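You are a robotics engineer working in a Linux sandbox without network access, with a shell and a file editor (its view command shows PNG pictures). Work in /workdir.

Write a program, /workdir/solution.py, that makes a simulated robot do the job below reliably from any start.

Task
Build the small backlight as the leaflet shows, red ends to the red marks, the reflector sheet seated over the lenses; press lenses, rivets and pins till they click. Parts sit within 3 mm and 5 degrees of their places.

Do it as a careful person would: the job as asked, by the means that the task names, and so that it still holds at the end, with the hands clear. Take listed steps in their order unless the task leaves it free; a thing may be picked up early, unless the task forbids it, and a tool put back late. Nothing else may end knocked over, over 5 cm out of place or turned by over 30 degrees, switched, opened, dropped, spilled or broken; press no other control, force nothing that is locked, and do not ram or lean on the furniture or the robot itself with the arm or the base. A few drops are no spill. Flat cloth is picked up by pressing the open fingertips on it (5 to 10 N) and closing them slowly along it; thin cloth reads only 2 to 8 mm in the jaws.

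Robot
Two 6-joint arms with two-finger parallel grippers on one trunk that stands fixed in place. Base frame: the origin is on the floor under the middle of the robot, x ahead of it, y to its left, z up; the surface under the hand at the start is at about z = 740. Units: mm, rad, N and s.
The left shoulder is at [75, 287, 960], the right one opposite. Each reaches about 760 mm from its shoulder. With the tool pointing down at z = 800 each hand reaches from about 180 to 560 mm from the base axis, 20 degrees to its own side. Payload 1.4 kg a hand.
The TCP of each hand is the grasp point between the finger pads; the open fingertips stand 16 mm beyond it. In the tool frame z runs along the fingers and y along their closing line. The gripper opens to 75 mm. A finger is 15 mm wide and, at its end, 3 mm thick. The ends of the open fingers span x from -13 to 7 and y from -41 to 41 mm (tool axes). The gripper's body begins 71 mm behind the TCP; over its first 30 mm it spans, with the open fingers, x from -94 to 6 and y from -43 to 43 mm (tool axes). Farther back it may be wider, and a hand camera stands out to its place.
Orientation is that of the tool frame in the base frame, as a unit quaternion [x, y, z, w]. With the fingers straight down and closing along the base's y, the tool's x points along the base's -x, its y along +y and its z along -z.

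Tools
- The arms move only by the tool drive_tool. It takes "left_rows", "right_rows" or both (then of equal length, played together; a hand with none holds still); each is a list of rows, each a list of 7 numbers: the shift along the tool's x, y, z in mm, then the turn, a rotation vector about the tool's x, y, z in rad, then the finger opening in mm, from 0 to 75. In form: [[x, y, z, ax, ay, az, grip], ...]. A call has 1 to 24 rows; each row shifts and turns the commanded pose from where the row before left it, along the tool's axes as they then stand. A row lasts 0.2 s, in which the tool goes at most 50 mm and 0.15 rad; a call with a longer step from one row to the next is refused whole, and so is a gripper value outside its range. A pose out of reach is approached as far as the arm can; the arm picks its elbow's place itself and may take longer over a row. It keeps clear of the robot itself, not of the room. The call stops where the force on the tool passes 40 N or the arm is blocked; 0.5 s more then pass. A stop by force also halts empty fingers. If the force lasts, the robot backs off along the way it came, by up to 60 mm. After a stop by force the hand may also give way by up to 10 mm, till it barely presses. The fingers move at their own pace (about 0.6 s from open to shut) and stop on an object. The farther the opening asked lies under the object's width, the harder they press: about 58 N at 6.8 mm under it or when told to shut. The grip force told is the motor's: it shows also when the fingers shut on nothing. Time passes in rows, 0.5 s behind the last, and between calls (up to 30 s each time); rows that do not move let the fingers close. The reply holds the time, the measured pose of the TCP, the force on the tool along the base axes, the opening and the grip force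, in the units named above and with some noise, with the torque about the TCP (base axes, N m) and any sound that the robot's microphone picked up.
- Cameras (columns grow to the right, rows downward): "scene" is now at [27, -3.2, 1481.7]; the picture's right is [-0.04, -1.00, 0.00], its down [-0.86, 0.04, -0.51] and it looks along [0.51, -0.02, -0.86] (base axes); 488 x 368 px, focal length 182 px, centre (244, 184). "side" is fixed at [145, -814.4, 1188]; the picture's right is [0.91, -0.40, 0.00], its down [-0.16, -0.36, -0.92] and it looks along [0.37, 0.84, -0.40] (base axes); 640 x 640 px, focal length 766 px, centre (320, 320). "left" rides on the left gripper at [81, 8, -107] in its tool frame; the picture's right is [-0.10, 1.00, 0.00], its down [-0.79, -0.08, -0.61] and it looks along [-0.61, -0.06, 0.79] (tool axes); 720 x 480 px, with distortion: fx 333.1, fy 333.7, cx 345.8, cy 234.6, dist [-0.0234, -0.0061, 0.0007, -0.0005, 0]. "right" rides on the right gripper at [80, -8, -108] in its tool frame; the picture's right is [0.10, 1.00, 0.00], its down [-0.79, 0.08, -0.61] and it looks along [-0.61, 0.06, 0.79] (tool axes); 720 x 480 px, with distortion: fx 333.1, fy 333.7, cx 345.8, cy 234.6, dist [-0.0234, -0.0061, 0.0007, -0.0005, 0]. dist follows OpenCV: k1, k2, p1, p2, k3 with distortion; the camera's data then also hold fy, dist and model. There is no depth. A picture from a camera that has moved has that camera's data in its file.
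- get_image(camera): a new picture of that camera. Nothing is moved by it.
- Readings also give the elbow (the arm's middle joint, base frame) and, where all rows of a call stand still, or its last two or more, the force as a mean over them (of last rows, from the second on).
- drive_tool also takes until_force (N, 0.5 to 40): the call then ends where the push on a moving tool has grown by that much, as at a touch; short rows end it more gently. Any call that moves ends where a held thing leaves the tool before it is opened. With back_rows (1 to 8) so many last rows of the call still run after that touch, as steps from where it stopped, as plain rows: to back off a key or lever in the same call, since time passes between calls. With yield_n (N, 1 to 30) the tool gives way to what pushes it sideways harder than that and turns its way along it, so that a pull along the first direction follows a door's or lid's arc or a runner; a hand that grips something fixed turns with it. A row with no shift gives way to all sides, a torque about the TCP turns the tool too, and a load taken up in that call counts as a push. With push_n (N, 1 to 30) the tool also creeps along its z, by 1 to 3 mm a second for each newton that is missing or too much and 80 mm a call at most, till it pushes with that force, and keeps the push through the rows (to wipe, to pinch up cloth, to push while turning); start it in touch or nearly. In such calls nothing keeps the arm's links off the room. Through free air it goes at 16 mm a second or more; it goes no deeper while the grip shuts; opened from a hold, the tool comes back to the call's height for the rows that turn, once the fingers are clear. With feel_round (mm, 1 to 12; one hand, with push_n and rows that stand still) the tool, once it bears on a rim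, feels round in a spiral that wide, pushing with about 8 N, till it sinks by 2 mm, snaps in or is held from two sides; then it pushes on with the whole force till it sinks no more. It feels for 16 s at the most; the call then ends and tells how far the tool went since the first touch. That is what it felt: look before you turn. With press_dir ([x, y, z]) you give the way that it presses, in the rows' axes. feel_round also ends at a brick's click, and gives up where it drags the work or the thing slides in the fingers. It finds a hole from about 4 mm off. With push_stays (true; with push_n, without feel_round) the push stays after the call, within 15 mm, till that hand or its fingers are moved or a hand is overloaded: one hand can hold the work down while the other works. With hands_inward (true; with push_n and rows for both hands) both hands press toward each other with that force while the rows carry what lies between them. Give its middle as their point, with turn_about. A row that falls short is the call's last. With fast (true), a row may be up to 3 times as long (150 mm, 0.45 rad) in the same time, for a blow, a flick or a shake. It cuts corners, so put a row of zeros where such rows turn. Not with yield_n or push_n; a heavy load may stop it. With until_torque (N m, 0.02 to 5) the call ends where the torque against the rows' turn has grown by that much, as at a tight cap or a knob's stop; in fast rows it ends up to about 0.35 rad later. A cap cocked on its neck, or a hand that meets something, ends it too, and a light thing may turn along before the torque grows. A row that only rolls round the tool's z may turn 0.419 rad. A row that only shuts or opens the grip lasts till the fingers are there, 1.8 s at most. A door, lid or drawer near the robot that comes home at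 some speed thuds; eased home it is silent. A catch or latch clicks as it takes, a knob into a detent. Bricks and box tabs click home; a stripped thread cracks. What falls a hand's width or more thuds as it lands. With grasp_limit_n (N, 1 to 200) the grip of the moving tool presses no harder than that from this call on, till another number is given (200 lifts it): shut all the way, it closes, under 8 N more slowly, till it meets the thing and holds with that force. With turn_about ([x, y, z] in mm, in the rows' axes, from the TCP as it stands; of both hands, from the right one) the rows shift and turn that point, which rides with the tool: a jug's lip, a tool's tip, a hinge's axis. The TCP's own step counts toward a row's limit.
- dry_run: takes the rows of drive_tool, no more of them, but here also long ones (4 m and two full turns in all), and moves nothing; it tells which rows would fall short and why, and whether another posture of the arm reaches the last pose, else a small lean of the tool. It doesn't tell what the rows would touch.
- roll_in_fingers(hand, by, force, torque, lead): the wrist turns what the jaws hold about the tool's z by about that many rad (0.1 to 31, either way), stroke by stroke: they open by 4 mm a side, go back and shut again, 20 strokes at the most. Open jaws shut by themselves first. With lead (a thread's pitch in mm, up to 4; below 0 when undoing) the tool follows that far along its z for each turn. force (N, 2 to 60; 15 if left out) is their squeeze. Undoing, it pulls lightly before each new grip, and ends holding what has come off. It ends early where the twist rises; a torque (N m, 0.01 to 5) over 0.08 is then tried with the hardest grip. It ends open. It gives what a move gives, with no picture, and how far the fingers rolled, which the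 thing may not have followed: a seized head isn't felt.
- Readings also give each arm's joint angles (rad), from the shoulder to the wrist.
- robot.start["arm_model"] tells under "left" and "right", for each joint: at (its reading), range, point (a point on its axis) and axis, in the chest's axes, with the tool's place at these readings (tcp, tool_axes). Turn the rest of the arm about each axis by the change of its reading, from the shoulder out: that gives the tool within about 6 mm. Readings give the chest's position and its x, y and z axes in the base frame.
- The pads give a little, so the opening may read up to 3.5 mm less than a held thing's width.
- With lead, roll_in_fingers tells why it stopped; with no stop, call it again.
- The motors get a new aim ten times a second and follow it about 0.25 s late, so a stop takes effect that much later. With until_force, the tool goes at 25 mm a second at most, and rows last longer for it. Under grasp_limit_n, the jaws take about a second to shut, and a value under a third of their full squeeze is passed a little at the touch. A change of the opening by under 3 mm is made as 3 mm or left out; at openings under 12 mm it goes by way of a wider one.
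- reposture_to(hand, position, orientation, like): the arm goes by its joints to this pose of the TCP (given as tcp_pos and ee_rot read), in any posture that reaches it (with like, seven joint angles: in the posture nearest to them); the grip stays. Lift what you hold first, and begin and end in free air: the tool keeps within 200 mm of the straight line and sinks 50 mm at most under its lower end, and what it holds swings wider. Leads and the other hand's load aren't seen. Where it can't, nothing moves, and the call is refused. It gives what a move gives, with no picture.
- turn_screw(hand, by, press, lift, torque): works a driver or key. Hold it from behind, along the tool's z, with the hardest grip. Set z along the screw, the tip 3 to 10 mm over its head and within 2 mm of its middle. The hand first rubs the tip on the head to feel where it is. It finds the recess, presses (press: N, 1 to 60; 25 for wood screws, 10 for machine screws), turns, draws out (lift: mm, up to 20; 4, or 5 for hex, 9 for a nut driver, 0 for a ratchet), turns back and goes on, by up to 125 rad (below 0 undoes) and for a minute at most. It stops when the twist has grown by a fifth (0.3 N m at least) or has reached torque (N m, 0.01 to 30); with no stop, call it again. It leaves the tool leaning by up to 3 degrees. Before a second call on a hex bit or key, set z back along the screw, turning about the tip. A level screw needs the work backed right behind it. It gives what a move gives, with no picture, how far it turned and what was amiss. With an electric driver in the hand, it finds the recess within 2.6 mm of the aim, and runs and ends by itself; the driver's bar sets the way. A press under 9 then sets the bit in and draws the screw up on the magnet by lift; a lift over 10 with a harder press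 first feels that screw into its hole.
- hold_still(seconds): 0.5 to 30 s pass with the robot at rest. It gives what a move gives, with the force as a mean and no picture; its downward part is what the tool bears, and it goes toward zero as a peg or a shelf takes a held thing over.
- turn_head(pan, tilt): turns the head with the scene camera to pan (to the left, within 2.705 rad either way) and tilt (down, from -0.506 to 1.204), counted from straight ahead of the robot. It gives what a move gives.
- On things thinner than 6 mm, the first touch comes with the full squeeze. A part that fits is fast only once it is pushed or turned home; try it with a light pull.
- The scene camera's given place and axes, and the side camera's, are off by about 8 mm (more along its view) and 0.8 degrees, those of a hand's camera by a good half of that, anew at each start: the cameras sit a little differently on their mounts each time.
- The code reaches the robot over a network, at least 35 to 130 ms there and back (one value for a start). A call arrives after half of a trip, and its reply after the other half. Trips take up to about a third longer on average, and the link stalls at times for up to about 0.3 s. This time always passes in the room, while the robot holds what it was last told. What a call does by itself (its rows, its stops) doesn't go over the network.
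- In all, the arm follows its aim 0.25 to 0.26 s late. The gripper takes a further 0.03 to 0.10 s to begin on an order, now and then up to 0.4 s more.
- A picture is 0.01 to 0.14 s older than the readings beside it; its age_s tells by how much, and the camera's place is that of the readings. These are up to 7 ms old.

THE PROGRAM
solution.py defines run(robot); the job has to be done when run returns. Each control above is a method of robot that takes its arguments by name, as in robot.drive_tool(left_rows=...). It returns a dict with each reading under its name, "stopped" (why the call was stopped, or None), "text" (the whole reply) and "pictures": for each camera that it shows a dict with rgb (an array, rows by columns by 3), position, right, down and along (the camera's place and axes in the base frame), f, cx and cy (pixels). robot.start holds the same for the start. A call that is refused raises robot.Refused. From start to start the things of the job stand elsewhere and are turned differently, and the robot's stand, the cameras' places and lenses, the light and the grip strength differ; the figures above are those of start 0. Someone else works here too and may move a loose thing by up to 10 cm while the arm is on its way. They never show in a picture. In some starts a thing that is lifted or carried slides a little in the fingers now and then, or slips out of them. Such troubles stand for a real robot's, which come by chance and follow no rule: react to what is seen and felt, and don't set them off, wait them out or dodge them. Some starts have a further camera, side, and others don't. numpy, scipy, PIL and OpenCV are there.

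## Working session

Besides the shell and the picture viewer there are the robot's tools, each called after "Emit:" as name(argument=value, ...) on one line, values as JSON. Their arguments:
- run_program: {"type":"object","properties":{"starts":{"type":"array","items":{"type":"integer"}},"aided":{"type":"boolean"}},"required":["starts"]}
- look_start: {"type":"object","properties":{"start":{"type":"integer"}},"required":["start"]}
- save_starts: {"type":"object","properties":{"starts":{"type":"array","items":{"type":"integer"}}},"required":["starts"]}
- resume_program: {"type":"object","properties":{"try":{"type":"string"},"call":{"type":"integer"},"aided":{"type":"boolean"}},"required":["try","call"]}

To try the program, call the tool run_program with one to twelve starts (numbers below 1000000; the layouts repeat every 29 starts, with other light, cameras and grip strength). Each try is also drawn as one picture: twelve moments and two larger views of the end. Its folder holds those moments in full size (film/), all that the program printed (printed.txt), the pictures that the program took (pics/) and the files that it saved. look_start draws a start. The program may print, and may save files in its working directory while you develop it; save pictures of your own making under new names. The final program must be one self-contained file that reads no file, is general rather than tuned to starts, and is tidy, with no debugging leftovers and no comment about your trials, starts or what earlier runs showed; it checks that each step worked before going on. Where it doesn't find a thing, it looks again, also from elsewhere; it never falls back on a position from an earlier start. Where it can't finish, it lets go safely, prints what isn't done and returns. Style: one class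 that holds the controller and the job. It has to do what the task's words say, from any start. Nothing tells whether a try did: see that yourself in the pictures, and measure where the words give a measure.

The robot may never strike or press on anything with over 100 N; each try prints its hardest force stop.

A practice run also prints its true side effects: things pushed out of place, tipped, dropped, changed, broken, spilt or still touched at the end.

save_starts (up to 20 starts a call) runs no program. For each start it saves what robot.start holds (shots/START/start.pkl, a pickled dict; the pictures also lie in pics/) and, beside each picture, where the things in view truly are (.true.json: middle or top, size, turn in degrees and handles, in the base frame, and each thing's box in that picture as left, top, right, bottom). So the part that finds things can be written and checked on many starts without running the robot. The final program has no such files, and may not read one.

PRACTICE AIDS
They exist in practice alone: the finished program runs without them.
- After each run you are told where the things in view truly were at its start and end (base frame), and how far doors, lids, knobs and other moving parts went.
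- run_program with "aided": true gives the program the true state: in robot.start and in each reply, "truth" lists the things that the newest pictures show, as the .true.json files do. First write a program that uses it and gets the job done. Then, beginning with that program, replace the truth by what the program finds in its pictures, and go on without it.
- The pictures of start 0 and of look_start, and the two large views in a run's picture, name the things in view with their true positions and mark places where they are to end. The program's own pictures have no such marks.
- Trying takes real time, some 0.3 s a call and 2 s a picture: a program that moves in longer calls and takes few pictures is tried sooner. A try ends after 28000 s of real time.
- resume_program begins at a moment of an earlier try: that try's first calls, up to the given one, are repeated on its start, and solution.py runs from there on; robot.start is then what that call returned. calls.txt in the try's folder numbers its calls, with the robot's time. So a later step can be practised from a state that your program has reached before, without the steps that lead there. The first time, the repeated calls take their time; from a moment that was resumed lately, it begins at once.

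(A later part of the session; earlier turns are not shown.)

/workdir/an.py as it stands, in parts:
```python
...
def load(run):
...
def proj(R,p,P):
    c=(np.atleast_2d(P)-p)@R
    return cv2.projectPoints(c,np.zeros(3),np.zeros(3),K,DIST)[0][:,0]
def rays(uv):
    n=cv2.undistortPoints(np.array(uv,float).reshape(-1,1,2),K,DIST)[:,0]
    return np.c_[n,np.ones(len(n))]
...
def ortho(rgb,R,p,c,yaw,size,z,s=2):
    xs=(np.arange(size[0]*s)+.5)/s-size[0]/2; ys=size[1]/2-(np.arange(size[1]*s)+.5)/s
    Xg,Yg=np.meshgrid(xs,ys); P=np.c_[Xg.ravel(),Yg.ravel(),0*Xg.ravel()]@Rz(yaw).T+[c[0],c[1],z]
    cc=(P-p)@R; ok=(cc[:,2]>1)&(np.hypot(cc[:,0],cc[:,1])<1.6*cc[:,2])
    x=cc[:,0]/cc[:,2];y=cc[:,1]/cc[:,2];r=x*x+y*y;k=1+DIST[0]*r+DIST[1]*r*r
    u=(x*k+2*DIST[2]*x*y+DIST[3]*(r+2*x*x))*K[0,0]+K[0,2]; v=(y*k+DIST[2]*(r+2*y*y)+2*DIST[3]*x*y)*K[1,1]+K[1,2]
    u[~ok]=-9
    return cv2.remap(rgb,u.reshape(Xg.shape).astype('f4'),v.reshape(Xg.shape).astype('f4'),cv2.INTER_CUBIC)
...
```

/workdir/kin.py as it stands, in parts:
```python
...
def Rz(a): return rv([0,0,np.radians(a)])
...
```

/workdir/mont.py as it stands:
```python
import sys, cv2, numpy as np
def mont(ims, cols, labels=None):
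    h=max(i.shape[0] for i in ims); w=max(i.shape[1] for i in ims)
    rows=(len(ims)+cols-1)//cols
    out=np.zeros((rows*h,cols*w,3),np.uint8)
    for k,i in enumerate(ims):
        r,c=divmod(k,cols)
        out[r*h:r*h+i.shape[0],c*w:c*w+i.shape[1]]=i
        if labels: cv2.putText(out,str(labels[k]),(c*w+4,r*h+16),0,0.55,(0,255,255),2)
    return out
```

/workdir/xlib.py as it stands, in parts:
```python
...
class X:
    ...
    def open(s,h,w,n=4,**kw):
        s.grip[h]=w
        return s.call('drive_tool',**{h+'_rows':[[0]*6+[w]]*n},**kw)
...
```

View /workdir/tmp/m.png

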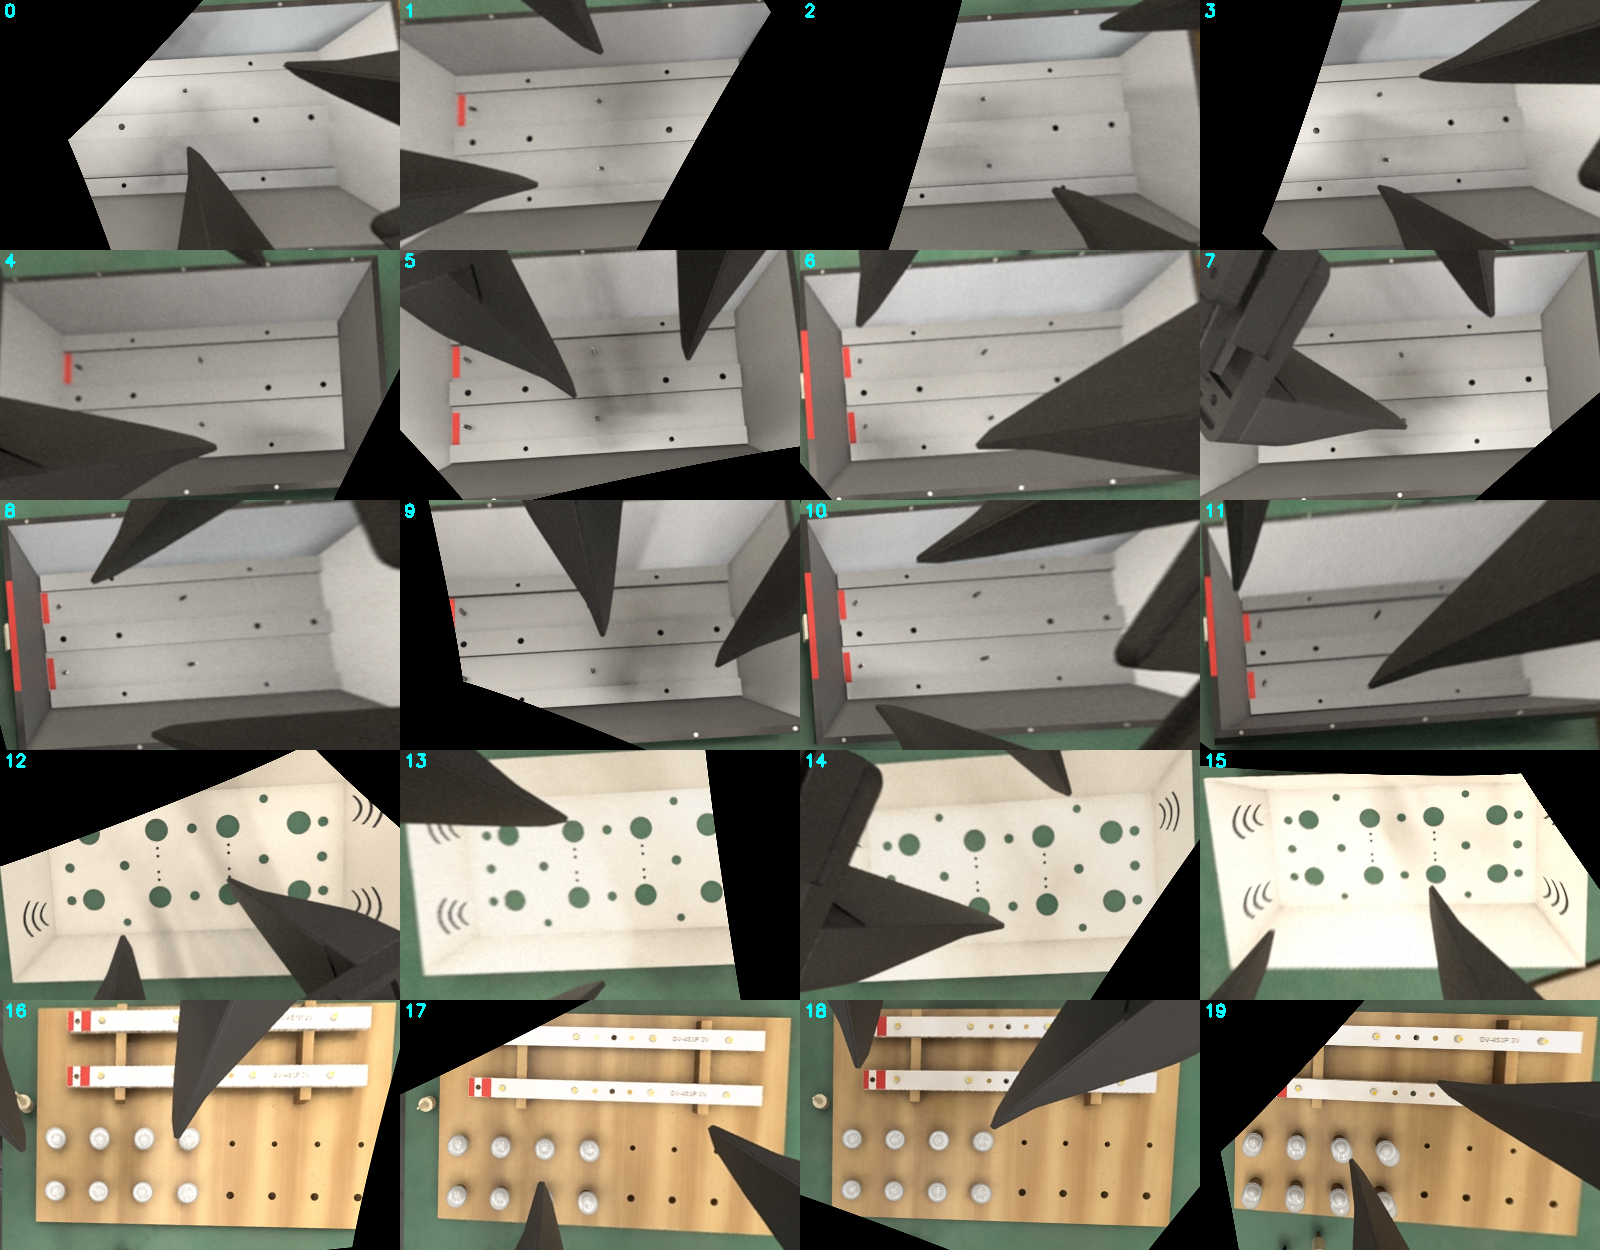

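```bash
cd /workdir; cat > ba.py <<'E'
from an import *
from scipy.optimize import least_squares
from scipy.sparse import lil_matrix
from scipy import ndimage as ni
def blobs(g,r,thr):
    """dark discs radius r px in log image g -> centres"""
    d=cv2.morphologyEx(g,cv2.MORPH_BLACKHAT,cv2.getStructuringElement(cv2.MORPH_ELLIPSE,(int(r*3.6)|1,)*2))
    s=cv2.GaussianBlur(d,(0,0),r*0.5)
    pk=np.argwhere((s==ni.maximum_filter(s,int(3*r)))&(s>thr)); out=[]
    w=int(2.2*r)+2
    for y,x in pk:
        if min(x,y)<w or y+w>=g.shape[0] or x+w>=g.shape[1]: continue
        p=g[y-w:y+w+1,x-w:x+w+1]; p=np.exp(p); bg=np.median(np.r_[p[0],p[-1],p[:,0],p[:,-1]]); lo=p[w-1:w+2,w-1:w+2].mean()
        lab,_=ni.label(p<(bg+lo)/2); m=lab==lab[w,w]
        if lab[w,w]==0 or m[0].any() or m[-1].any() or m[:,0].any() or m[:,-1].any(): continue
        wt=np.clip((bg-p)/(bg-lo)*2-.5,0,1)*ni.binary_dilation(m,iterations=2)
        ev=np.linalg.eigvalsh(np.cov(np.argwhere(m).T)) if m.sum()>4 else [0,1]
        if ev[0]/ev[1]<0.5: continue
        cy,cx=ni.center_of_mass(wt); out.append((x-w+cx,y-w+cy,np.sqrt(wt.sum()/np.pi)))
    return np.array(out).reshape(-1,3)
def detect(v,R,p,c,yaw,z,r,thr,f=lambda a:np.log(a.mean(2)+8),size=(440,290),s=3):
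    o=ortho(v['rgb'],R,p,c,yaw,size,z,s).astype('f4')
    b=blobs(f(o).astype('f4'),r*s,thr)
    P=np.c_[(b[:,0]+.5)/s-size[0]/2,size[1]/2-(b[:,1]+.5)/s,0*b[:,0]]
    if not len(P): return P[:,:2],P[:,:2],P[:,0]
    return P[:,:2],proj(R,p,P@Rz(yaw).T+[c[0],c[1],z]),b[:,2]/s
def match(M,D,gate=35,tol=4):
    best=[];bs=0
    m=M[:,0]+1j*M[:,1]; d=D[:,0]+1j*D[:,1]
    pr=[(i,j) for i in range(len(m)) for j in range(len(d)) if abs(m[i]-d[j])<gate]
    for a,(i,j) in enumerate(pr):
        for k,l in pr[:a]:
            if i==k or j==l: continue
            s=(d[j]-d[l])/(m[i]-m[k])
            if abs(s-1)>0.15: continue
            E=abs(((m-m[i])*s+d[j])[:,None]-d[None]); e=E.min(1); sc=np.clip(1-(e/tol)**2*.5,0,1)[e<tol].sum()
            if sc>bs: bs=sc;best=[(n,E[n].argmin()) for n in np.where(e<tol)[0]]
    return best
E
cat > tmp/b1.py <<'E'
import sys; sys.path.insert(0,'/workdir')
from ba import *
H=np.array([[-125,0],[-69,0],[69,0],[125,0],[-68,58],[70,58],[-70,-58],[68,-58.]])
SB=np.array([[x,y] for x in(-102,-34,34,102) for y in (-33,33.)])
SS=np.r_[H,[[x,y] for x in(-125,0,125) for y in (-33,33.)]]
B=np.array([[23+42*i,y] for i in range(4) for y in (-25,-75.)])
obs=[]
for run in ('004_start0','004_start29'):
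  for v in load(run):
    if v['tag']=='pan': jobs=[('h',H,(487,126),-87,750,2.5,0.2)]
    elif v['tag']=='sheet': jobs=[('sb',SB,(473,517),159,741,11,0.3),('ss',SS,(473,517),159,741,4.5,0.3)]
    elif v['tag']=='board': jobs=[('b',B,(455,-205),0,752,2.8,0.3)]
    else: continue
    for n,M,c,yaw,z,r,thr in jobs:
        D,uv,rr=detect(v,v['R'],v['p'],c,yaw,z,r,thr)
        k=(rr>0.6*r)&(rr<1.6*r); D,uv,rr=D[k],uv[k],rr[k]
        m=match(M,D,gate=24 if n=='b' else 35,tol=5)
        print(n,len(m),end='; ')
        if len(m)>=4: obs+=[(run,v['i'],n,int(i),uv[j],rr[j]) for i,j in m]
pickle.dump(obs,open('tmp/obs1.pkl','wb'))
E
time python3 tmp/b1.py
```

```text
h 6; h 6; h 4; h 5; h 7; h 7; h 6; h 6; h 6; h 7; h 6; h 4; h 7; h 5; h 4; h 7; h 6; h 5; h 4; h 6; h 8; h 6; h 6; h 6; h 6; h 5; h 6; h 8; h 7; h 7; h 8; h 6; h 7; h 8; h 4; h 4; sb 5; ss 11; sb 5; ss 10; sb 6; ss 11; sb 8; ss 13; sb 5; ss 9; sb 8; ss 13; sb 6; ss 9; sb 5; ss 10; sb 7; ss 10; sb 7; ss 13; sb 5; ss 8; sb 6; ss 13; sb 7; ss 13; sb 7; ss 13; b 8; b 5; b 8; b 7; b 7; b 8; b 8; b 6; b 6; b 8; b 7; b 5; b 6; b 7; b 5; b 7; b 5; b 3; b 8; b 4; h 2; h 3; h 0; h 4; h 4; h 4; h 4; h 4; h 4; h 3; h 5; h 7; h 4; h 5; h 7; h 6; h 5; h 6; h 6; h 8; h 5; h 4; h 7; h 8; h 5; h 7; h 6; h 5; h 4; h 6; h 8; h 6; h 6; h 6; h 5; h 6; h 7; h 8; h 8; h 7; h 8; h 5; h 7; h 8; h 6; h 6; sb 5; ss 11; sb 7; ss 10; sb 6; ss 11; sb 8; ss 14; sb 5; ss 9; sb 8; ss 14; sb 6; ss 11; sb 6; ss 11; sb 7; ss 12; sb 7; ss 13; sb 6; ss 9; sb 7; ss 13; sb 8; ss 13; sb 7; ss 13; b 8; b 5; b 8; b 7; b 7; b 8; b 8; b 7; b 6; b 8; b 6; b 5; b 6; b 5; b 5; b 8; b 5; b 2; b 8; b 4; h 4; h 3; h 0; h 4; h 4; h 4; h 4; h 4; h 6; h 4; 
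real	1m17.607s
user	1m37.210s
sys	0m5.114s
```

```bash
cd /workdir; cat > tmp/b2.py <<'E'
import sys; sys.path.insert(0,'/workdir')
from ba import *
obs=pickle.load(open('tmp/obs1.pkl','rb'))
VV={(run,v['i']):{k:x for k,x in v.items() if k not in('rgb','pic')} for run in ('004_start0','004_start29') for v in load(run)}
views=sorted({o[:2] for o in obs}); pts=sorted({o[2:4] for o in obs})
vi=np.array([views.index(o[:2]) for o in obs]); pi=np.array([pts.index(o[2:4]) for o in obs])
N=rays([o[4] for o in obs])[:,:2]
Z={'h':750,'sb':741,'ss':741,'b':752}
P0=np.array([np.median([hit(VV[o[:2]]['R'],VV[o[:2]]['p'],[o[4]],Z[k[0]])[0] for o in obs if o[2:4]==k],0) for k in pts])
R0=np.array([VV[k]['R'] for k in views]); p0=np.array([VV[k]['p'] for k in views])
nv,npt=len(views),len(pts)
def un(x):
    d=x[:6*nv].reshape(-1,6); return Rot.from_rotvec(d[:,:3]/200).as_matrix()@R0,p0+d[:,3:],P0+x[6*nv:].reshape(-1,3)
def f(x):
    R,p,P=un(x); c=np.einsum('ni,nij->nj',P[pi]-p[vi],R[vi])
    return np.r_[((c[:,:2]/c[:,2:]-N)*333).ravel(),x[:6*nv]/300]
S=lil_matrix((2*len(obs)+6*nv,6*nv+3*npt))
for n in range(len(obs)): S[2*n:2*n+2,6*vi[n]:6*vi[n]+6]=1; S[2*n:2*n+2,6*nv+3*pi[n]:6*nv+3*pi[n]+3]=1
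for n in range(6*nv): S[2*len(obs)+n,n]=1
from scipy.optimize._numdiff import approx_derivative
x=np.zeros(6*nv+3*npt)
for it in range(25):
    r=f(x); J=approx_derivative(f,x,sparsity=S).toarray(); e=np.hypot(*r[:2*len(obs)].reshape(-1,2).T)
    sc=max(.5,20*.6**it); w=np.r_[np.repeat(1/(1+(e/sc)**2),2),np.ones(6*nv)]
    x-=np.linalg.solve(J.T@(J*w[:,None])+1e-6*np.eye(len(x)),J.T@(w*r))
print(np.percentile(e,[50,90,99]))
R,p,P=un(x)
for g,yaw in (('h',-87),('s',159),('b',0)):
    I=[i for i,k in enumerate(pts) if k[0][0]==g]; Q=P[I]; c=Q.mean(0); Vt=np.linalg.svd(Q-c)[2]
    z=Vt[2]*np.sign(Vt[2,2]); xx=(Q[3]-Q[0]) if g=='h' else Q[6]+Q[7]-Q[0]-Q[1]; xx-=z*(xx@z); xx/=np.linalg.norm(xx)
    print(g,c,z,np.degrees(np.arctan2(xx[1],xx[0])))
    for i in I: print(pts[i],(P[i]-c)@np.c_[xx,np.cross(z,xx),z],np.median([o[5] for o in obs if o[2:4]==pts[i]]).round(2))
pickle.dump((VV,views,obs,e),open('tmp/obs2.pkl','wb'))
E
time python3 tmp/b2.py
```

```text
[0.04 0.08 0.13]
h [481.82 128.96 740.9 ] [0.05 0.01 1.  ] -85.352762099942
('h', 0) [-126.8   -0.     0.1] 2.74
('h', 1) [-70.     0.02   0.08] 2.75
('h', 2) [70.01  0.01  0.1 ] 2.75
('h', 3) [126.79  -0.     0.1 ] 2.72
('h', 4) [-71.03  59.87  -0.09] 1.79
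('h', 5) [71.08 59.85 -0.1 ] 1.86
('h', 6) [-71.01 -59.87  -0.09] 2.09
('h', 7) [ 70.96 -59.86  -0.1 ] 2.12
s [469.57 510.83 729.52] [0.04 0.05 1.  ] 161.37672144333146
('sb', 0) [-104.    -34.3    -0.01] 10.32
('sb', 1) [-103.9    34.35   -0.03] 10.51
('sb', 2) [-35.36 -34.34  -0.04] 10.43
('sb', 3) [-35.27  34.34  -0.05] 10.73
('sb', 4) [ 35.31 -34.3   -0.01] 10.57
('sb', 5) [35.33 34.36 -0.04] 10.96
('sb', 6) [103.97 -34.3   -0.01] 10.65
('sb', 7) [103.96  34.36  -0.03] 11.11
('ss', 0) [-126.15   -0.      0.01] 4.29
('ss', 1) [-69.63   0.    -0.03] 4.38
('ss', 2) [69.61 -0.01  0.01] 4.63
('ss', 3) [126.14   0.01  -0.  ] 4.72
('ss', 4) [-70.54  59.54   0.07] 3.74
('ss', 5) [70.63 59.54  0.01] 3.94
('ss', 6) [-70.7  -59.6    0.03] 3.44
('ss', 7) [ 70.62 -59.59   0.03] 3.64
('ss', 8) [-127.25  -34.38   -0.02] 4.18
('ss', 9) [-127.09   34.3     0.05] 4.38
('ss', 10) [ -0.01 -34.32   0.  ] 4.46
('ss', 11) [ 0.03 34.32  0.01] 4.59
('ss', 12) [127.16 -34.32   0.04] 4.51
('ss', 13) [127.13  34.32   0.  ] 4.77
b [ 542.71 -254.61  756.35] [-0.03 -0.03  1.  ] -1.544143016516786
('b', 0) [-61.74  25.74  -0.  ] 2.62
('b', 1) [-61.71 -25.73  -0.01] 3.64
('b', 2) [-20.52  25.72   0.02] 2.59
('b', 3) [-20.56 -25.75  -0.01] 3.65
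('b', 4) [20.6  25.72  0.01] 2.63
('b', 5) [ 20.56 -25.72  -0.  ] 3.67
('b', 6) [61.71 25.74 -0.03] 2.66
('b', 7) [ 61.66 -25.73   0.02] 3.72
real	0m4.277s
user	0m7.219s
sys	0m0.292s
```

```bash
cd /workdir; cat > tmp/b3.py <<'E'
import sys; sys.path.insert(0,'/workdir')
from ba import *
VV,views,obs,e=pickle.load(open('tmp/obs2.pkl','rb'))
H=np.array([[-125,0],[-69,0],[69,0],[125,0],[-70,59],[70,59],[-70,-59],[70,-59.]])
SB=np.array([[x,y] for x in(-103,-35,35,103) for y in (-34,34.)])
SS=np.r_[H,[[x,y] for x in(-126,0,126) for y in (-34,34.)]]
B=np.array([[25+40*i,y] for i in range(4) for y in (-25,-75.)])
def W(M,c,yaw,z): return np.c_[M,0*M[:,0]]@Rz(yaw).T+[*c,z]
G={'h':W(H,(487,125),-87,749),'sb':W(SB,(473,517),159,741),'ss':W(SS,(473,517),159,741),'b':W(B,(455,-205),0,752)}
out=[]
for k in views:
    O=[o for o,ee in zip(obs,e) if o[:2]==k and ee<.3]
    if len(O)<6: continue
    v=VV[k]; P=np.array([G[o[2]][o[3]] for o in O]); uv=np.array([o[4] for o in O])
    s=least_squares(lambda x:(proj(rv(x[:3]/200)@v['R'],v['p']+x[3:],P)-uv).ravel(),np.zeros(6))
    v['Rt']=rv(s.x[:3]/200)@v['R']; v['pt']=v['p']+s.x[3:]; v['run']=k[0]; v['g']=O[0][2][0]; v['rms']=np.sqrt(np.mean(s.fun**2)); out.append(v)
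print(np.percentile([v['rms'] for v in out],[50,90,100]),len(out))
pickle.dump(out,open('tmp/pnp.pkl','wb'))
MASS=[0,1.0,1.0,0.4,0.4,0.7]
def tau(h,q):
    p,R,P,A,Rs=fk(h,q,True)
    C=[P[0],(P[1]+P[2])/2,(P[2]+P[3])/2,P[3]+Rs[3]@[20,0,-60],P[4]+Rs[4]@[0,0,-15],P[5]+Rs[5]@[-5,0,-80]]
    return np.array([sum(A[j]@np.cross(C[i]-P[j],[0,0,-9.81e-3*MASS[i]]) for i in range(j,6)) for j in range(6)])
for v in out: v['tau']=tau(v['h'],v['q']); v['off']=v['tcp']-fk(v['h'],v['q'])[0]
print(np.std([v['tau'] for v in out],0),np.mean([v['tau'] for v in out],0))
keys=sorted({(v['run'],v['h']) for v in out})
def model(mode):
    NP=27
    def res(x):
        r=[]
        for v in out:
            a=x[12+NP*keys.index((v['run'],v['h'])):][:NP]; o=x[4*'hsb'.index(v['g']):][:4]
            q=v['q']+np.radians(a[6:12]+('c' in mode)*a[12:18]*v['tau']+('b' in mode)*a[18:24]*np.tanh(v['tau']/0.05))
            p,R=fk(v['h'],q); p0,R0=fk(v['h'],v['q']); p0=p0+v['off']; p=p+v['off']
            if 't' in mode: T=rv(np.radians([a[24],a[25],0])); p=T@(p-BASE[v['h']])+BASE[v['h']]; R=T@R
            pc=p+R@(R0.T@(v['p']-p0)+a[:3]); Rc=R@rv(np.radians(a[3:6]))@R0.T@v['R']
            c=G[{'s':'sb'}.get(v['g'],v['g'])].mean(0); pt=Rz(o[3])@(v['pt']-c)+c+o[:3]; Rt=Rz(o[3])@v['Rt']
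            tip=np.array([0,-10,146.])
            r.append(np.r_[pt+Rt@tip-pc-Rc@tip,np.degrees(Rot.from_matrix(Rt@Rc.T).as_rotvec())*3])
        return np.array(r)
    pr=np.r_[[1,1,5,.5,.5,.5,.5,.5,5,1,2,.3],np.tile(np.r_[[8]*3,[1]*3,[4]*6,[5]*6,[2]*6,[1]*3],len(keys))]
    s=least_squares(lambda x:np.r_[res(x).ravel(),x/pr*.5],np.zeros(len(pr)),max_nfev=6)
    r=res(s.x); print(mode,'rms',r.std(0)/[1,1,1,3,3,3],'obj',s.x[:12])
    for i,k in enumerate(keys):
        a=s.x[12+NP*i:][:NP]; print('  ',k,'mount',a[:6],'dq',a[6:12],'c',a[13:18],'b',a[19:24],a[24:26],'rms',r[[(v['run'],v['h'])==k for v in out]].std(0)/[1,1,1,3,3,3])
    return r
for m in sys.argv[1:]: r=model(m)
E
time python3 tmp/b3.py o c cb cbt
```

```text
[0.05 0.08 0.1 ] 107
[0.   2.08 0.24 0.25 0.1  0.01] [ 0.    9.15  4.96  0.26 -0.01  0.  ]
o rms [5.04 1.48 1.6  0.39 0.26 0.17] obj [ 8.86 -1.12  1.35 -0.24 12.2  -1.28 -1.84 -0.94 -8.69 -5.46 -1.39 -1.07]
   ('004_start0', 'left') mount [-6.1   0.73 -1.95  0.2  -0.31  0.29] dq [-1.1  -0.84  1.23 -3.74 -1.38  2.62] c [ 0. -0. -0. -0.  0.] b [-0.  0. -0.  0. -0.] [0. 0.] rms [0.94 1.07 1.34 0.36 0.17 0.16]
   ('004_start0', 'right') mount [-2.88 -0.74  9.61 -0.03  0.08  0.76] dq [ 0.06  1.17 -1.05  2.75  0.91 -1.17] c [-0.  0.  0. -0.  0.] b [ 0.  0. -0.  0.  0.] [ 0. -0.] rms [9.31 2.2  2.2  0.35 0.26 0.18]
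   ('004_start29', 'left') mount [ 3.39 -0.39 -4.58 -0.23 -0.23  1.84] dq [-1.09 -1.06  1.3  -3.62 -1.4   0.87] c [ 0. -0.  0. -0.  0.] b [-0. -0. -0. -0. -0.] [-0. -0.] rms [0.97 1.02 1.52 0.35 0.2  0.16]
   ('004_start29', 'right') mount [-3.88  0.52  4.68  0.16 -0.32 -0.56] dq [-0.1   1.04 -0.88  2.4   0.81 -0.2 ] c [0. 0. 0. 0. 0.] b [0. 0. 0. 0. 0.] [0. 0.] rms [10.02  2.35  1.77  0.31  0.29  0.2 ]
c rms [4.44 1.59 1.38 0.4  0.39 0.17] obj [ 6.31 -0.68  3.89 -0.25 10.3  -2.92  0.18 -0.96 -5.94 -5.88  0.1  -1.05]
   ('004_start0', 'left') mount [-6.34  0.79 -0.39  0.26 -0.15  0.25] dq [-1.18 -3.73  1.5  -3.53 -1.41  2.6 ] c [0.19 0.08 0.16 1.6  0.27] b [-0.  0. -0.  0. -0.] [ 0. -0.] rms [0.84 1.1  0.71 0.36 0.28 0.14]
   ('004_start0', 'right') mount [-2.36 -1.36  9.55  0.04 -0.21  1.1 ] dq [ 0.05  3.03  3.17  3.68  0.89 -1.46] c [-0.13 -1.12 -1.42 -4.04  0.16] b [-0.  0. -0.  0. -0.] [0. 0.] rms [8.28 2.59 2.39 0.46 0.48 0.22]
   ('004_start29', 'left') mount [ 3.23 -0.56 -3.58 -0.22 -0.04  1.71] dq [-1.18 -4.01  1.74 -3.48 -1.42  0.93] c [0.2  0.05 0.21 1.68 0.5 ] b [ 0.  0.  0. -0.  0.] [ 0. -0.] rms [0.9  1.08 0.85 0.36 0.35 0.15]
   ('004_start29', 'right') mount [-2.92  0.15  4.17  0.22 -0.62 -0.27] dq [-0.05  2.84  3.82  3.27  0.85 -0.39] c [-0.11 -1.23 -1.18 -3.93 -0.01] b [0. 0. 0. 0. 0.] [0. 0.] rms [8.79 2.4  2.33 0.43 0.49 0.22]
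cb rms [4.34 1.55 1.39 0.42 0.4  0.16] obj [ 6.34 -1.09  3.87 -0.31 10.63 -3.15  0.19 -1.01 -5.9  -6.76 -0.62 -1.25]
   ('004_start0', 'left') mount [-6.38  0.83 -0.16  0.26 -0.14  0.26] dq [-1.23 -2.04  0.87 -3.51 -1.41  2.6 ] c [0.19 0.05 0.15 0.91 0.01] b [-1.68  0.72  0.04  0.11  0.27] [0. 0.] rms [0.82 1.08 0.72 0.37 0.27 0.13]
   ('004_start0', 'right') mount [-2.07 -1.44  9.54  0.04 -0.14  1.06] dq [-0.02  1.83  1.88  3.46  0.92 -1.31] c [-0.15 -1.17 -3.23 -0.69  0.06] b [ 1.51  1.55  0.76 -0.48  0.91] [ 0. -0.] rms [8.08 2.54 2.41 0.49 0.52 0.18]
   ('004_start29', 'left') mount [ 3.27 -0.71 -3.73 -0.22 -0.04  1.64] dq [-1.22 -2.12  1.   -3.51 -1.41  1.  ] c [0.19 0.02 0.06 1.11 0.04] b [-1.75  0.82  0.09  0.09  0.62] [-0.  0.] rms [0.88 1.04 0.84 0.37 0.35 0.12]
   ('004_start29', 'right') mount [-2.65  0.22  3.81  0.2  -0.55 -0.27] dq [-0.13  1.75  2.23  2.98  0.88 -0.29] c [-0.13 -1.27 -2.99 -1.37  0.  ] b [ 1.44  1.84  0.72 -0.38  0.01] [0. 0.] rms [8.58 2.34 2.36 0.47 0.53 0.24]
cbt rms [4.32 1.49 1.31 0.28 0.33 0.15] obj [ 6.6  -0.61  2.67 -0.25 11.46 -3.6   1.17 -0.97 -6.   -6.68 -1.11 -1.32]
   ('004_start0', 'left') mount [-6.53  0.86  0.91  0.32 -0.06  0.2 ] dq [-1.18 -1.57  1.19 -3.53 -1.02  2.58] c [ 0.18 -0.06  0.32  1.07  0.02] b [-1.28  0.97  0.02  0.14  0.4 ] [ 0.4  -0.96] rms [0.87 0.96 0.3  0.15 0.19 0.11]
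   ('004_start0', 'right') mount [-1.91 -1.48  9.17 -0.05 -0.17  1.06] dq [-0.14  1.69  1.27  3.3  -0.01 -1.28] c [-0.14 -0.92 -3.46 -0.56  0.06] b [ 1.38  1.04  0.83 -0.53  0.84] [-1.11 -0.  ] rms [7.96 2.39 2.6  0.49 0.5  0.2 ]
   ('004_start29', 'left') mount [ 3.02 -0.69 -2.81 -0.13  0.08  1.57] dq [-1.18 -1.62  1.3  -3.55 -1.09  0.98] c [ 0.18 -0.08  0.25  1.61  0.03] b [-1.32  1.06  0.07  0.08  0.45] [ 0.38 -1.02] rms [0.93 0.98 0.46 0.14 0.27 0.1 ]
   ('004_start29', 'right') mount [-2.68  0.27  3.92  0.19 -0.52 -0.29] dq [-0.14  1.97  2.13  2.86  0.77 -0.22] c [-0.14 -1.21 -3.   -0.89  0.  ] b [ 1.61  1.74  0.74 -0.37  0.01] [-0.02 -0.36] rms [8.6  2.4  2.36 0.46 0.52 0.26]
real	1m5.656s
user	1m7.915s
sys	0m0.060s
```

```bash
cd /workdir; cat > tmp/b4.py <<'E'
import sys; sys.path.insert(0,'/workdir')
from ba import *
out=pickle.load(open('tmp/pnp.pkl','rb'))
VV=pickle.load(open('tmp/obs2.pkl','rb'))[0]
exec(open('tmp/b3.py').read().split("MASS=")[1].split("for v in out")[0].join(["MASS=",""]))
for v in out:
    v['tau']=tau(v['h'],v['q']); v['off']=v['tcp']-fk(v['h'],v['q'])[0]
    pv=[VV[k] for k in sorted(VV) if k[0]==v['run'] and k[1]<v['i'] and VV[k]['h']==v['h']]
    v['dir']=np.tanh((v['q']-pv[-1]['q'])/0.02) if pv else np.zeros(6)
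import matplotlib
E
python3 -c "import matplotlib" ; python3 - <<'E'
import re
s=open('/workdir/tmp/b4.py').read().replace("import matplotlib\n","")
s+='''
def fit(V,mode,show=False):
    def res(a):
        r=[]
        for v in V:
            o=a[30+4*'hsb'.index(v['g']):][:4]
            q=v['q']+np.radians(a[6:12]+('c' in mode)*a[12:18]*(v['tau']-[0,9,5,0,0,0])+('b' in mode)*a[18:24]*np.tanh(v['tau']/0.05)+('d' in mode)*a[24:30]*v['dir'])
            p,R=fk(v['h'],q); p0,R0=fk(v['h'],v['q']); p0=p0+v['off']; p=p+v['off']
            if 'x' in mode: xp,xR=XP,XR
            else: xp,xR=R0.T@(v['p']-p0),R0.T@v['R']
            pc=p+R@(xp+a[:3]); Rc=R@rv(np.radians(a[3:6]))@xR
            c=np.array({'s':[473,517,741],'h':[487,125,749],'b':[540,-255,752]}[v['g']]); pt=Rz(o[3])@(v['pt']-c)+c+o[:3]; Rt=Rz(o[3])@v['Rt']
            tip=np.array([0,-10,146.]); A=rv([0,0,v['q'][0]])
            r.append(np.r_[(pt+Rt@tip-pc-Rc@tip)@A,np.degrees(Rot.from_matrix(Rt@Rc.T).as_rotvec())@A*3])
        return np.array(r)
    XP=np.mean([fk(v['h'],v['q'])[1].T@(v['p']-v['tcp']) for v in V],0); XR=Rot.from_matrix([fk(v['h'],v['q'])[1].T@v['R'] for v in V]).mean().as_matrix()
    pr=np.r_[[8]*3,[1]*3,[4]*6,[5]*6,[2]*12,[1,1,5,.5,.5,.5,.5,.5,5,1,2,.3]]
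    s=least_squares(lambda x:np.r_[res(x).ravel(),x/pr*.5],np.zeros(len(pr)),max_nfev=6)
    r=res(s.x); a=s.x
    print(mode,'rms',r.std(0)/[1,1,1,3,3,3],'mount',a[:6],'dq',a[6:12],'\\n    c',a[13:18],'b',a[21:24],'d',a[24:30],a[30:])
    if show:
        for v,rr in zip(V,r): print(v['g'],v['q'],v['dir'].round(0).astype(int),rr/[1,1,1,3,3,3])
    return r
V=[v for v in out if v['h']=='left' and v['run']=='004_start0']
fit(V,'c');fit(V,'cx');fit(V,'cd');fit(V,'cbd',True)
V=[v for v in out if v['h']=='left' and v['run']=='004_start29']
fit(V,'cbd')
V=[v for v in out if v['h']=='right' and v['run']=='004_start0']
r=fit(V,'o'); print(r[:,0]); V=[v for v,rr in zip(V,r) if abs(rr[0])<12]; fit(V,'c'); fit(V,'cd')
'''
open('/workdir/tmp/b4.py','w').write(s)
E
time python3 tmp/b4.py
```

```text
c rms [0.95 1.   0.72 0.44 0.28 0.13] mount [-6.47  1.44 -0.35  0.29 -0.14  0.54] dq [-0.51 -2.12  1.93 -3.46 -1.46  2.11] 
    c [0.2  0.05 0.21 1.76 3.09] b [-0.  0.  0.] d [ 0.  0. -0. -0. -0.  0.] [ 8.42  4.65  4.52  0.64  7.4   1.68  0.65 -0.12  0.    0.    0.    0.  ]
cx rms [0.96 1.01 0.68 0.45 0.3  0.14] mount [-6.58  0.38 -0.47  0.3  -0.12  0.13] dq [-0.46 -2.15  2.   -3.51 -1.47  2.56] 
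    c [0.2  0.07 0.21 1.86 3.84] b [ 0. -0. -0.] d [ 0.  0. -0. -0.  0.  0.] [ 8.73  4.62  4.66  0.65  7.41  1.65  0.75 -0.11  0.    0.    0.    0.  ]
cd rms [0.87 0.97 0.68 0.44 0.27 0.12] mount [-6.48  1.34 -0.46  0.29 -0.1   0.51] dq [-0.5  -2.2   2.06 -3.56 -1.44  2.24] 
    c [ 0.22 -0.05  0.24  2.21  2.06] b [-0.  0. -0.] d [-0.03 -0.14 -0.17 -0.08  0.03 -0.03] [ 8.28  4.77  4.49  0.55  7.2   1.58  0.68 -0.22  0.    0.    0.    0.  ]
cbd rms [0.86 0.95 0.68 0.44 0.27 0.12] mount [-6.48  1.33 -0.45  0.29 -0.1   0.51] dq [-0.5  -1.75  1.65 -3.57 -1.44  2.24] 
    c [ 0.22 -0.05  0.23  1.68 -0.01] b [0.01 0.08 0.17] d [-0.02 -0.14 -0.17 -0.08  0.04 -0.03] [ 8.29  4.75  4.48  0.55  7.21  1.59  0.68 -0.21  0.    0.    0.    0.  ]
h [-0.45  0.56  0.27 -1.21  0.06  1.71] [0 0 0 0 0 0] [-0.34  1.22 -0.49  0.47  0.19 -0.01]
h [-0.37  0.92 -0.66 -0.18 -0.06 -1.6 ] [ 1  1 -1  1 -1 -1] [-0.81  0.87 -0.33  0.16 -0.27  0.18]
h [-0.52  0.44 -0.   -0.69 -0.01 -1.76] [-1 -1 -1  1  1 -1] [ 1.38 -0.97  0.19  0.36  0.14  0.04]
h [-0.37  0.98 -0.58 -0.39  0.08 -0.72] [ 1  1 -1  1  1  1] [-1.19 -0.01 -0.25  0.22 -0.29 -0.06]
h [-0.21  0.53 -0.14 -0.39 -0.04  0.5 ] [ 1 -1  1  0 -1  1] [ 0.07 -1.07  0.73  0.32 -0.03  0.02]
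h [-0.28  0.71 -0.13 -0.7   0.31 -1.19] [-1  1  1 -1  1 -1] [-0.27  1.44 -0.86  0.08  0.01  0.02]
h [-0.13  0.52 -0.08 -0.44  0.08  1.03] [ 1 -1  1  1 -1  1] [-0.27 -1.08  1.21  0.09  0.02 -0.07]
h [-0.47  0.94 -0.51 -0.46  0.07 -0.23] [-1  1 -1 -1  0 -1] [-0.03 -0.11 -1.29  0.44 -0.34  0.14]
h [-0.21  0.2   0.64 -1.22 -0.05  1.37] [ 1 -1  1 -1 -1  1] [-0.22 -0.42  0.65  0.29  0.35 -0.22]
h [-0.38  0.39  0.11 -0.71 -0.    0.01] [-1  1 -1  1  0 -1] [ 1.37 -1.27  0.06  0.33  0.22 -0.05]
h [-0.17  0.57 -0.16 -0.37  0.12 -1.09] [ 1  1 -1  1  1  1] [ 1.02 -0.04  0.53 -0.02 -0.12 -0.17]
h [-0.18  0.45  0.25 -0.93  0.03 -0.12] [-1 -1  1 -1 -1  1] [0.72 1.51 0.93 0.07 0.33 0.04]
h [-0.32  0.43  0.28 -1.    0.03  0.33] [ 1 -1  1 -1  1 -1] [0.23 0.46 0.1  0.39 0.12 0.05]
h [-0.45  0.76 -0.38 -0.44 -0.02 -0.35] [-1  1 -1  1 -1 -1] [ 0.31 -0.32 -0.68  0.41 -0.08  0.11]
h [-0.1   0.52  0.32 -1.08  0.19 -1.  ] [ 1 -1  1 -1  1 -1] [ 0.57  1.94  0.71 -0.1   0.05 -0.08]
h [-0.39  0.76 -0.16 -0.64  0.14 -0.44] [-1  1 -1  1 -1  1] [ 0.6  -0.65 -0.47  0.08 -0.06 -0.15]
h [-0.57  0.84 -0.58 -0.37 -0.21  1.46] [-1  1 -1  1 -1  1] [-0.19 -1.59 -0.84  0.62  0.19  0.01]
h [-0.27  0.36  0.18 -0.68 -0.18  0.56] [ 1 -1  1 -1  1 -1] [ 0.49 -0.08  0.77  0.49  0.09  0.09]
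h [-0.44  0.4   0.19 -0.85 -0.18 -1.79] [-1 -1  1 -1 -1 -1] [-0.14 -1.51 -0.52  0.36  0.25 -0.21]
h [-0.46  1.08 -0.78 -0.3  -0.   -0.59] [-1  1 -1  1  1  1] [-2.15  1.22 -0.29  0.39 -0.32  0.1 ]
h [-0.17  0.81 -0.42 -0.27  0.07 -0.22] [ 1 -1  1  1  1  1] [ 0.15  0.98  1.21  0.19 -0.21  0.15]
h [-0.33  0.92 -0.55 -0.37 -0.02  1.08] [-1  1 -1 -1 -1  1] [-0.23  0.64  0.96  0.41 -0.52  0.17]
h [-0.35  0.29  0.24 -0.83 -0.13  1.48] [-1 -1  1 -1 -1  1] [ 0.34 -0.13  0.7   0.48  0.33  0.07]
h [-0.31  1.17 -0.83 -0.14  0.24 -0.61] [ 1  1 -1  1  1 -1] [-1.57  0.01 -0.53  0.03 -0.62 -0.02]
h [-0.53  0.7  -0.43 -0.31 -0.1  -1.07] [-1 -1  1 -1 -1 -1] [ 0.05 -1.92 -1.55  0.44  0.09 -0.02]
h [-0.45  0.42  0.09 -0.71 -0.02  0.13] [ 1 -1  1 -1  1  1] [ 0.59 -1.57 -0.53  0.5   0.24 -0.15]
s [ 0.62  1.16 -0.88 -0.26  0.18 -1.06] [ 1  1 -1  1  1 -1] [-2.76  0.11  0.78 -0.99 -0.45 -0.06]
s [ 0.55  0.77 -0.49 -0.34  0.03  0.68] [-1 -1  1 -1 -1  1] [-1.01  0.79 -0.   -0.69 -0.36  0.11]
s [ 0.42  0.94 -0.65 -0.16 -0.17  1.26] [-1  1 -1  1 -1  1] [-1.31  0.09 -0.7  -0.3  -0.68  0.18]
s [ 0.43  0.43  0.37 -1.28 -0.07 -0.76] [ 1 -1  1 -1  1 -1] [ 0.06 -0.6  -0.08 -0.48  0.05 -0.18]
s [ 0.43  0.51 -0.05 -0.77  0.13 -1.65] [ 0  1 -1  1  1 -1] [ 0.43  0.92  0.05 -0.64  0.03 -0.03]
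s [ 0.48  0.79 -0.53 -0.36  0.17 -0.63] [ 1  1 -1  1  1  1] [-0.64 -0.02  0.61 -0.69 -0.32 -0.13]
s [ 0.34  0.67 -0.11 -0.67 -0.15  1.41] [-1 -1  1 -1 -1  1] [-0.38  0.17 -0.18 -0.34 -0.18  0.12]
s [ 0.52  0.46  0.37 -1.17  0.02 -1.5 ] [ 1 -1  1 -1  1 -1] [-0.03 -0.32 -0.41 -0.7   0.09 -0.24]
s [ 0.47  0.78 -0.2  -0.87  0.06 -0.71] [-1  1 -1  1  1  1] [ 0.13  0.96  0.62 -0.64 -0.29 -0.03]
s [ 0.48  0.9  -0.63 -0.32  0.01  1.35] [ 1  1 -1  1 -1  1] [-1.53 -1.25  0.2  -0.51 -0.44 -0.1 ]
s [ 0.61  0.49  0.05 -0.61  0.01  0.07] [ 1 -1  1 -1  0 -1] [ 0.57  0.04 -0.68 -0.71 -0.06 -0.03]
s [ 0.19  0.63  0.04 -1.01 -0.4   1.48] [-1  1 -1 -1 -1  1] [ 0.17 -0.32 -0.25 -0.03 -0.22  0.09]
s [ 0.33  0.75 -0.29 -0.61 -0.31  1.34] [ 1  1 -1  1  1 -1] [-0.66  0.02  0.34 -0.02 -0.38  0.12]
s [ 0.62  0.35  0.15 -0.75 -0.06  1.25] [ 1 -1  1 -1  1 -1] [ 0.27  1.37 -0.9  -0.54  0.13  0.12]
cbd rms [0.84 0.88 0.74 0.45 0.33 0.1 ] mount [ 3.41 -3.09 -5.32 -0.21 -0.03  0.62] dq [-0.49 -1.55  1.54 -3.65 -1.45  1.9 ] 
    c [ 0.19 -0.04  0.02  1.51  0.12] b [0.05 0.08 0.43] d [-0.03 -0.13 -0.16 -0.08  0.06 -0.03] [ 9.01  4.46  4.27  0.56  7.89  1.95  0.64 -0.21  0.    0.    0.    0.  ]
o rms [9.05 2.4  1.51 0.25 0.26 0.18] mount [-2.75 -1.71 19.01 -0.01 -0.04  0.45] dq [ 0.93  0.64 -0.35  2.69  0.9  -1.16] 
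    c [-0.  0. -0. -0. -0.] b [ 0. -0.  0.] d [-0.  0.  0.  0.  0.  0.] [  0.     0.    -0.    -0.     0.     0.    -0.    -0.   -11.37   0.98 -10.03   0.11]
[-2.63  1.48  1.12 -4.28 -3.94 -1.52 -6.48 31.62 -5.73 -0.53  0.94 -0.16 -4.64 -2.05]
c rms [0.53 0.74 0.52 0.13 0.08 0.16] mount [-2.94 -0.2  11.48 -0.23 -0.15  0.03] dq [ 0.49 -0.2  -0.16  3.25  1.21 -1.68] 
    c [ 0.02  0.01  0.76 -1.58  4.46] b [-0.  0.  0.] d [ 0. -0. -0.  0. -0. -0.] [  0.    -0.    -0.     0.     0.    -0.    -0.    -0.   -11.09  -0.91   1.8    0.65]
cd rms [0.42 0.53 0.49 0.13 0.08 0.1 ] mount [-3.04 -0.22 10.74 -0.21 -0.14 -0.  ] dq [ 0.43  0.19 -0.64  3.38  1.23 -1.55] 
    c [-0.03  0.1   0.47 -1.07 -0.12] b [-0. -0. -0.] d [-0.13  0.22  0.23  0.12 -0.   -0.08] [ 0.   -0.    0.    0.    0.   -0.    0.    0.   -9.82 -0.75  1.89  0.53]Traceback (most recent call last):
  File "<string>", line 1, in <module>
    import matplotlib
ModuleNotFoundError: No module named 'matplotlib'

real	0m17.406s
user	0m21.398s
sys	0m0.088s
```

```bash
cd /workdir; cat > tmp/b5.py <<'E'
import sys; sys.path.insert(0,'/workdir')
exec(open('tmp/b4.py').read().split("def fit")[0])
tip=np.array([0,-10,146.])
def feats(v):
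    p,R,P,A,Rs=fk(v['h'],v['q'],True); c=v['p']+v['R']@tip; F={}
    tw=lambda a,o:np.r_[np.cross(a,c-o)*np.pi/180,a*3]; tr=lambda a:np.r_[a,0,0,0]
    for j in range(6):
        F['o',j]=tw(A[j],P[j]),4
        F['d',j]=tw(A[j],P[j])*v['dir'][j],.3
        F['s',j]=tw(A[j],P[j])*(v['q'][j]-[0,.6,0,-.6,0,0][j]),1
        F['h',j]=tw(A[j],P[j])*np.cos(v['q'][j]-[0,.6,0,-.6,0,0][j]),1
        if j: F['c',j]=tw(A[j],P[j])*(v['tau'][j]-[0,9,5,0,0,0][j]),2
        if j>2: F['b',j]=tw(A[j],P[j])*np.tanh(v['tau'][j]/.05),.5
    for i in range(3):
        F['m',i]=tr(R[:,i]),8; F['m',3+i]=tw(R[:,i],v['p']),1
        F['t',i]=tw(np.eye(3)[i],P[0]),1
        F['p',i]=tr(np.eye(3)[i]),5
        for j in range(5):
            F['l',j,i]=tr(Rs[j][:,i]),2; F['r',j,i]=tw(Rs[j][:,i],P[j+1]),.5
    for g in 'hsb':
        o=np.array({'s':[473,517,741],'h':[487,125,749],'b':[540,-255,752]}[g])
        for i in range(3): F['g',g,i]=tr(np.eye(3)[i])*(v['g']==g),{'h':[.5,1,5],'s':[.3,.3,.5],'b':[10,.3,2]}[g][i]
        F['g',g,3]=tw(np.eye(3)[2],o)*(v['g']==g),.3
    return F
def fit(V,mode,show=''):
    Fs=[feats(v) for v in V]; ks=[k for k in Fs[0] if k[0] in mode+'omg']
    J=np.vstack([np.array([F[k][0] for k in ks]).T for F in Fs]); pr=np.array([Fs[0][k][1] for k in ks])
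    y=np.concatenate([np.r_[v['pt']+v['Rt']@tip-v['p']-v['R']@tip,np.degrees(Rot.from_matrix(v['Rt']@v['R'].T).as_rotvec())*3] for v in V])
    x=np.linalg.solve(J.T@J+np.diag((.4/pr)**2),J.T@y); r=(y-J@x).reshape(-1,6)
    print(f'{mode:8}',r.std(0)/[1,1,1,3,3,3],*[f'\n     {g} {np.array([a for k,a in sorted(zip(ks,x)) if k[0]==g])}' for g in show])
    return r
for run in ('004_start0','004_start29'):
  V=[v for v in out if v['h']=='left' and v['run']==run]
  for m in ('','t','tp','tpc','tpd','tpb','tps','tpl','tpr','tpcd','tpcs','tpcsh','tpcl','tpcr','tpclrsh'): fit(V,m)
  fit(V,'tpcd','motpcdg');fit(V,'tpcdlrshb','lrshd')
E
python3 tmp/b5.py
```

```text
         [1.11 1.14 1.51 0.33 0.18 0.15]
t        [1.14 0.99 1.22 0.14 0.14 0.14]
tp       [0.42 0.8  0.35 0.11 0.13 0.13]
tpc      [0.39 0.78 0.3  0.07 0.08 0.12]
tpd      [0.36 0.59 0.34 0.1  0.12 0.1 ]
tpb      [0.41 0.77 0.35 0.09 0.11 0.11]
tps      [0.39 0.72 0.3  0.07 0.1  0.11]
tpl      [0.36 0.71 0.3  0.1  0.12 0.13]
tpr      [0.39 0.7  0.36 0.11 0.13 0.12]
tpcd     [0.32 0.6  0.29 0.08 0.08 0.09]
tpcs     [0.37 0.72 0.3  0.07 0.08 0.11]
tpcsh    [0.36 0.69 0.28 0.07 0.08 0.11]
tpcl     [0.37 0.71 0.3  0.07 0.08 0.12]
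tpcr     [0.35 0.69 0.32 0.08 0.09 0.11]
tpclrsh  [0.35 0.65 0.28 0.07 0.08 0.11]
tpcd     [0.32 0.6  0.29 0.08 0.08 0.09] 
     m [-6.86  0.13 -1.73  0.26 -0.03  0.22] 
     o [-0.49  0.72 -0.   -3.44 -1.05  2.62] 
     t [ 0.38 -1.13 -0.03] 
     p [-14.93  -3.31   0.77] 
     c [0.05 0.08 0.43 0.95 2.17] 
     d [-0.08 -0.04 -0.04 -0.01 -0.06 -0.01] 
     g [ 0.    0.    0.    0.   -0.09  0.93 -1.66 -0.36 -0.02 -0.1   0.02  0.44]
tpcdlrshb [0.27 0.54 0.27 0.07 0.08 0.08] 
     l [-0.19  0.1   0.36 -0.01  0.1  -1.1  -0.49  0.1  -0.35 -0.28  0.1  -0.33 -0.28 -0.33  0.09] 
     r [ 0.11  0.01 -0.02 -0.05  0.01  0.08 -0.04 -0.05 -0.02  0.01 -0.07 -0.07  0.01  0.07 -0.04] 
     s [ 0.25 -0.    0.18 -0.01 -0.89 -0.03] 
     h [ 0.35  0.32 -0.5  -0.1  -0.19  0.01] 
     d [-0.08 -0.03 -0.02  0.   -0.06  0.01]
         [1.17 1.13 1.52 0.33 0.21 0.15]
t        [1.22 1.01 1.23 0.13 0.16 0.12]
tp       [0.49 0.78 0.25 0.09 0.13 0.11]
tpc      [0.45 0.77 0.24 0.06 0.11 0.11]
tpd      [0.39 0.56 0.26 0.08 0.12 0.09]
tpb      [0.48 0.76 0.24 0.08 0.11 0.1 ]
tps      [0.41 0.69 0.22 0.05 0.11 0.1 ]
tpl      [0.41 0.67 0.18 0.1  0.12 0.11]
tpr      [0.44 0.69 0.27 0.09 0.12 0.1 ]
tpcd     [0.36 0.56 0.25 0.05 0.1  0.08]
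tpcs     [0.4  0.69 0.23 0.06 0.1  0.1 ]
tpcsh    [0.4  0.68 0.23 0.06 0.1  0.1 ]
tpcl     [0.4  0.67 0.19 0.06 0.09 0.11]
tpcr     [0.41 0.68 0.26 0.06 0.1  0.1 ]
tpclrsh  [0.4  0.64 0.17 0.05 0.09 0.09]
tpcd     [0.36 0.56 0.25 0.05 0.1  0.08] 
     m [ 3.07 -3.39 -5.13 -0.18  0.07  0.41] 
     o [-0.52  0.88 -0.1  -3.48 -1.11  2.15] 
     t [ 0.41 -1.19 -0.03] 
     p [-15.96  -3.87   1.04] 
     c [0.03 0.05 0.37 0.83 1.27] 
     d [-0.09 -0.03 -0.04 -0.04 -0.05 -0.01] 
     g [ 0.    0.    0.    0.   -0.08  1.77 -1.37 -0.38 -0.03 -0.17  0.02  0.42]
tpcdlrshb [0.34 0.5  0.17 0.05 0.09 0.07] 
     l [-1.07  0.36  0.24  0.06  0.36 -0.97 -0.99  0.36 -0.44 -0.56  0.36  1.31 -0.56 -0.97  0.3 ] 
     r [-0.12  0.02 -0.02 -0.19 -0.    0.06  0.05 -0.05  0.11  0.02 -0.1   0.09  0.02  0.08 -0.04] 
     s [ 0.38  0.27 -0.05  0.1  -0.34 -0.02] 
     h [ 0.31  0.04 -0.07 -0.25 -0.1   0.  ] 
     d [-0.08 -0.   -0.   -0.01 -0.05  0.01]
```

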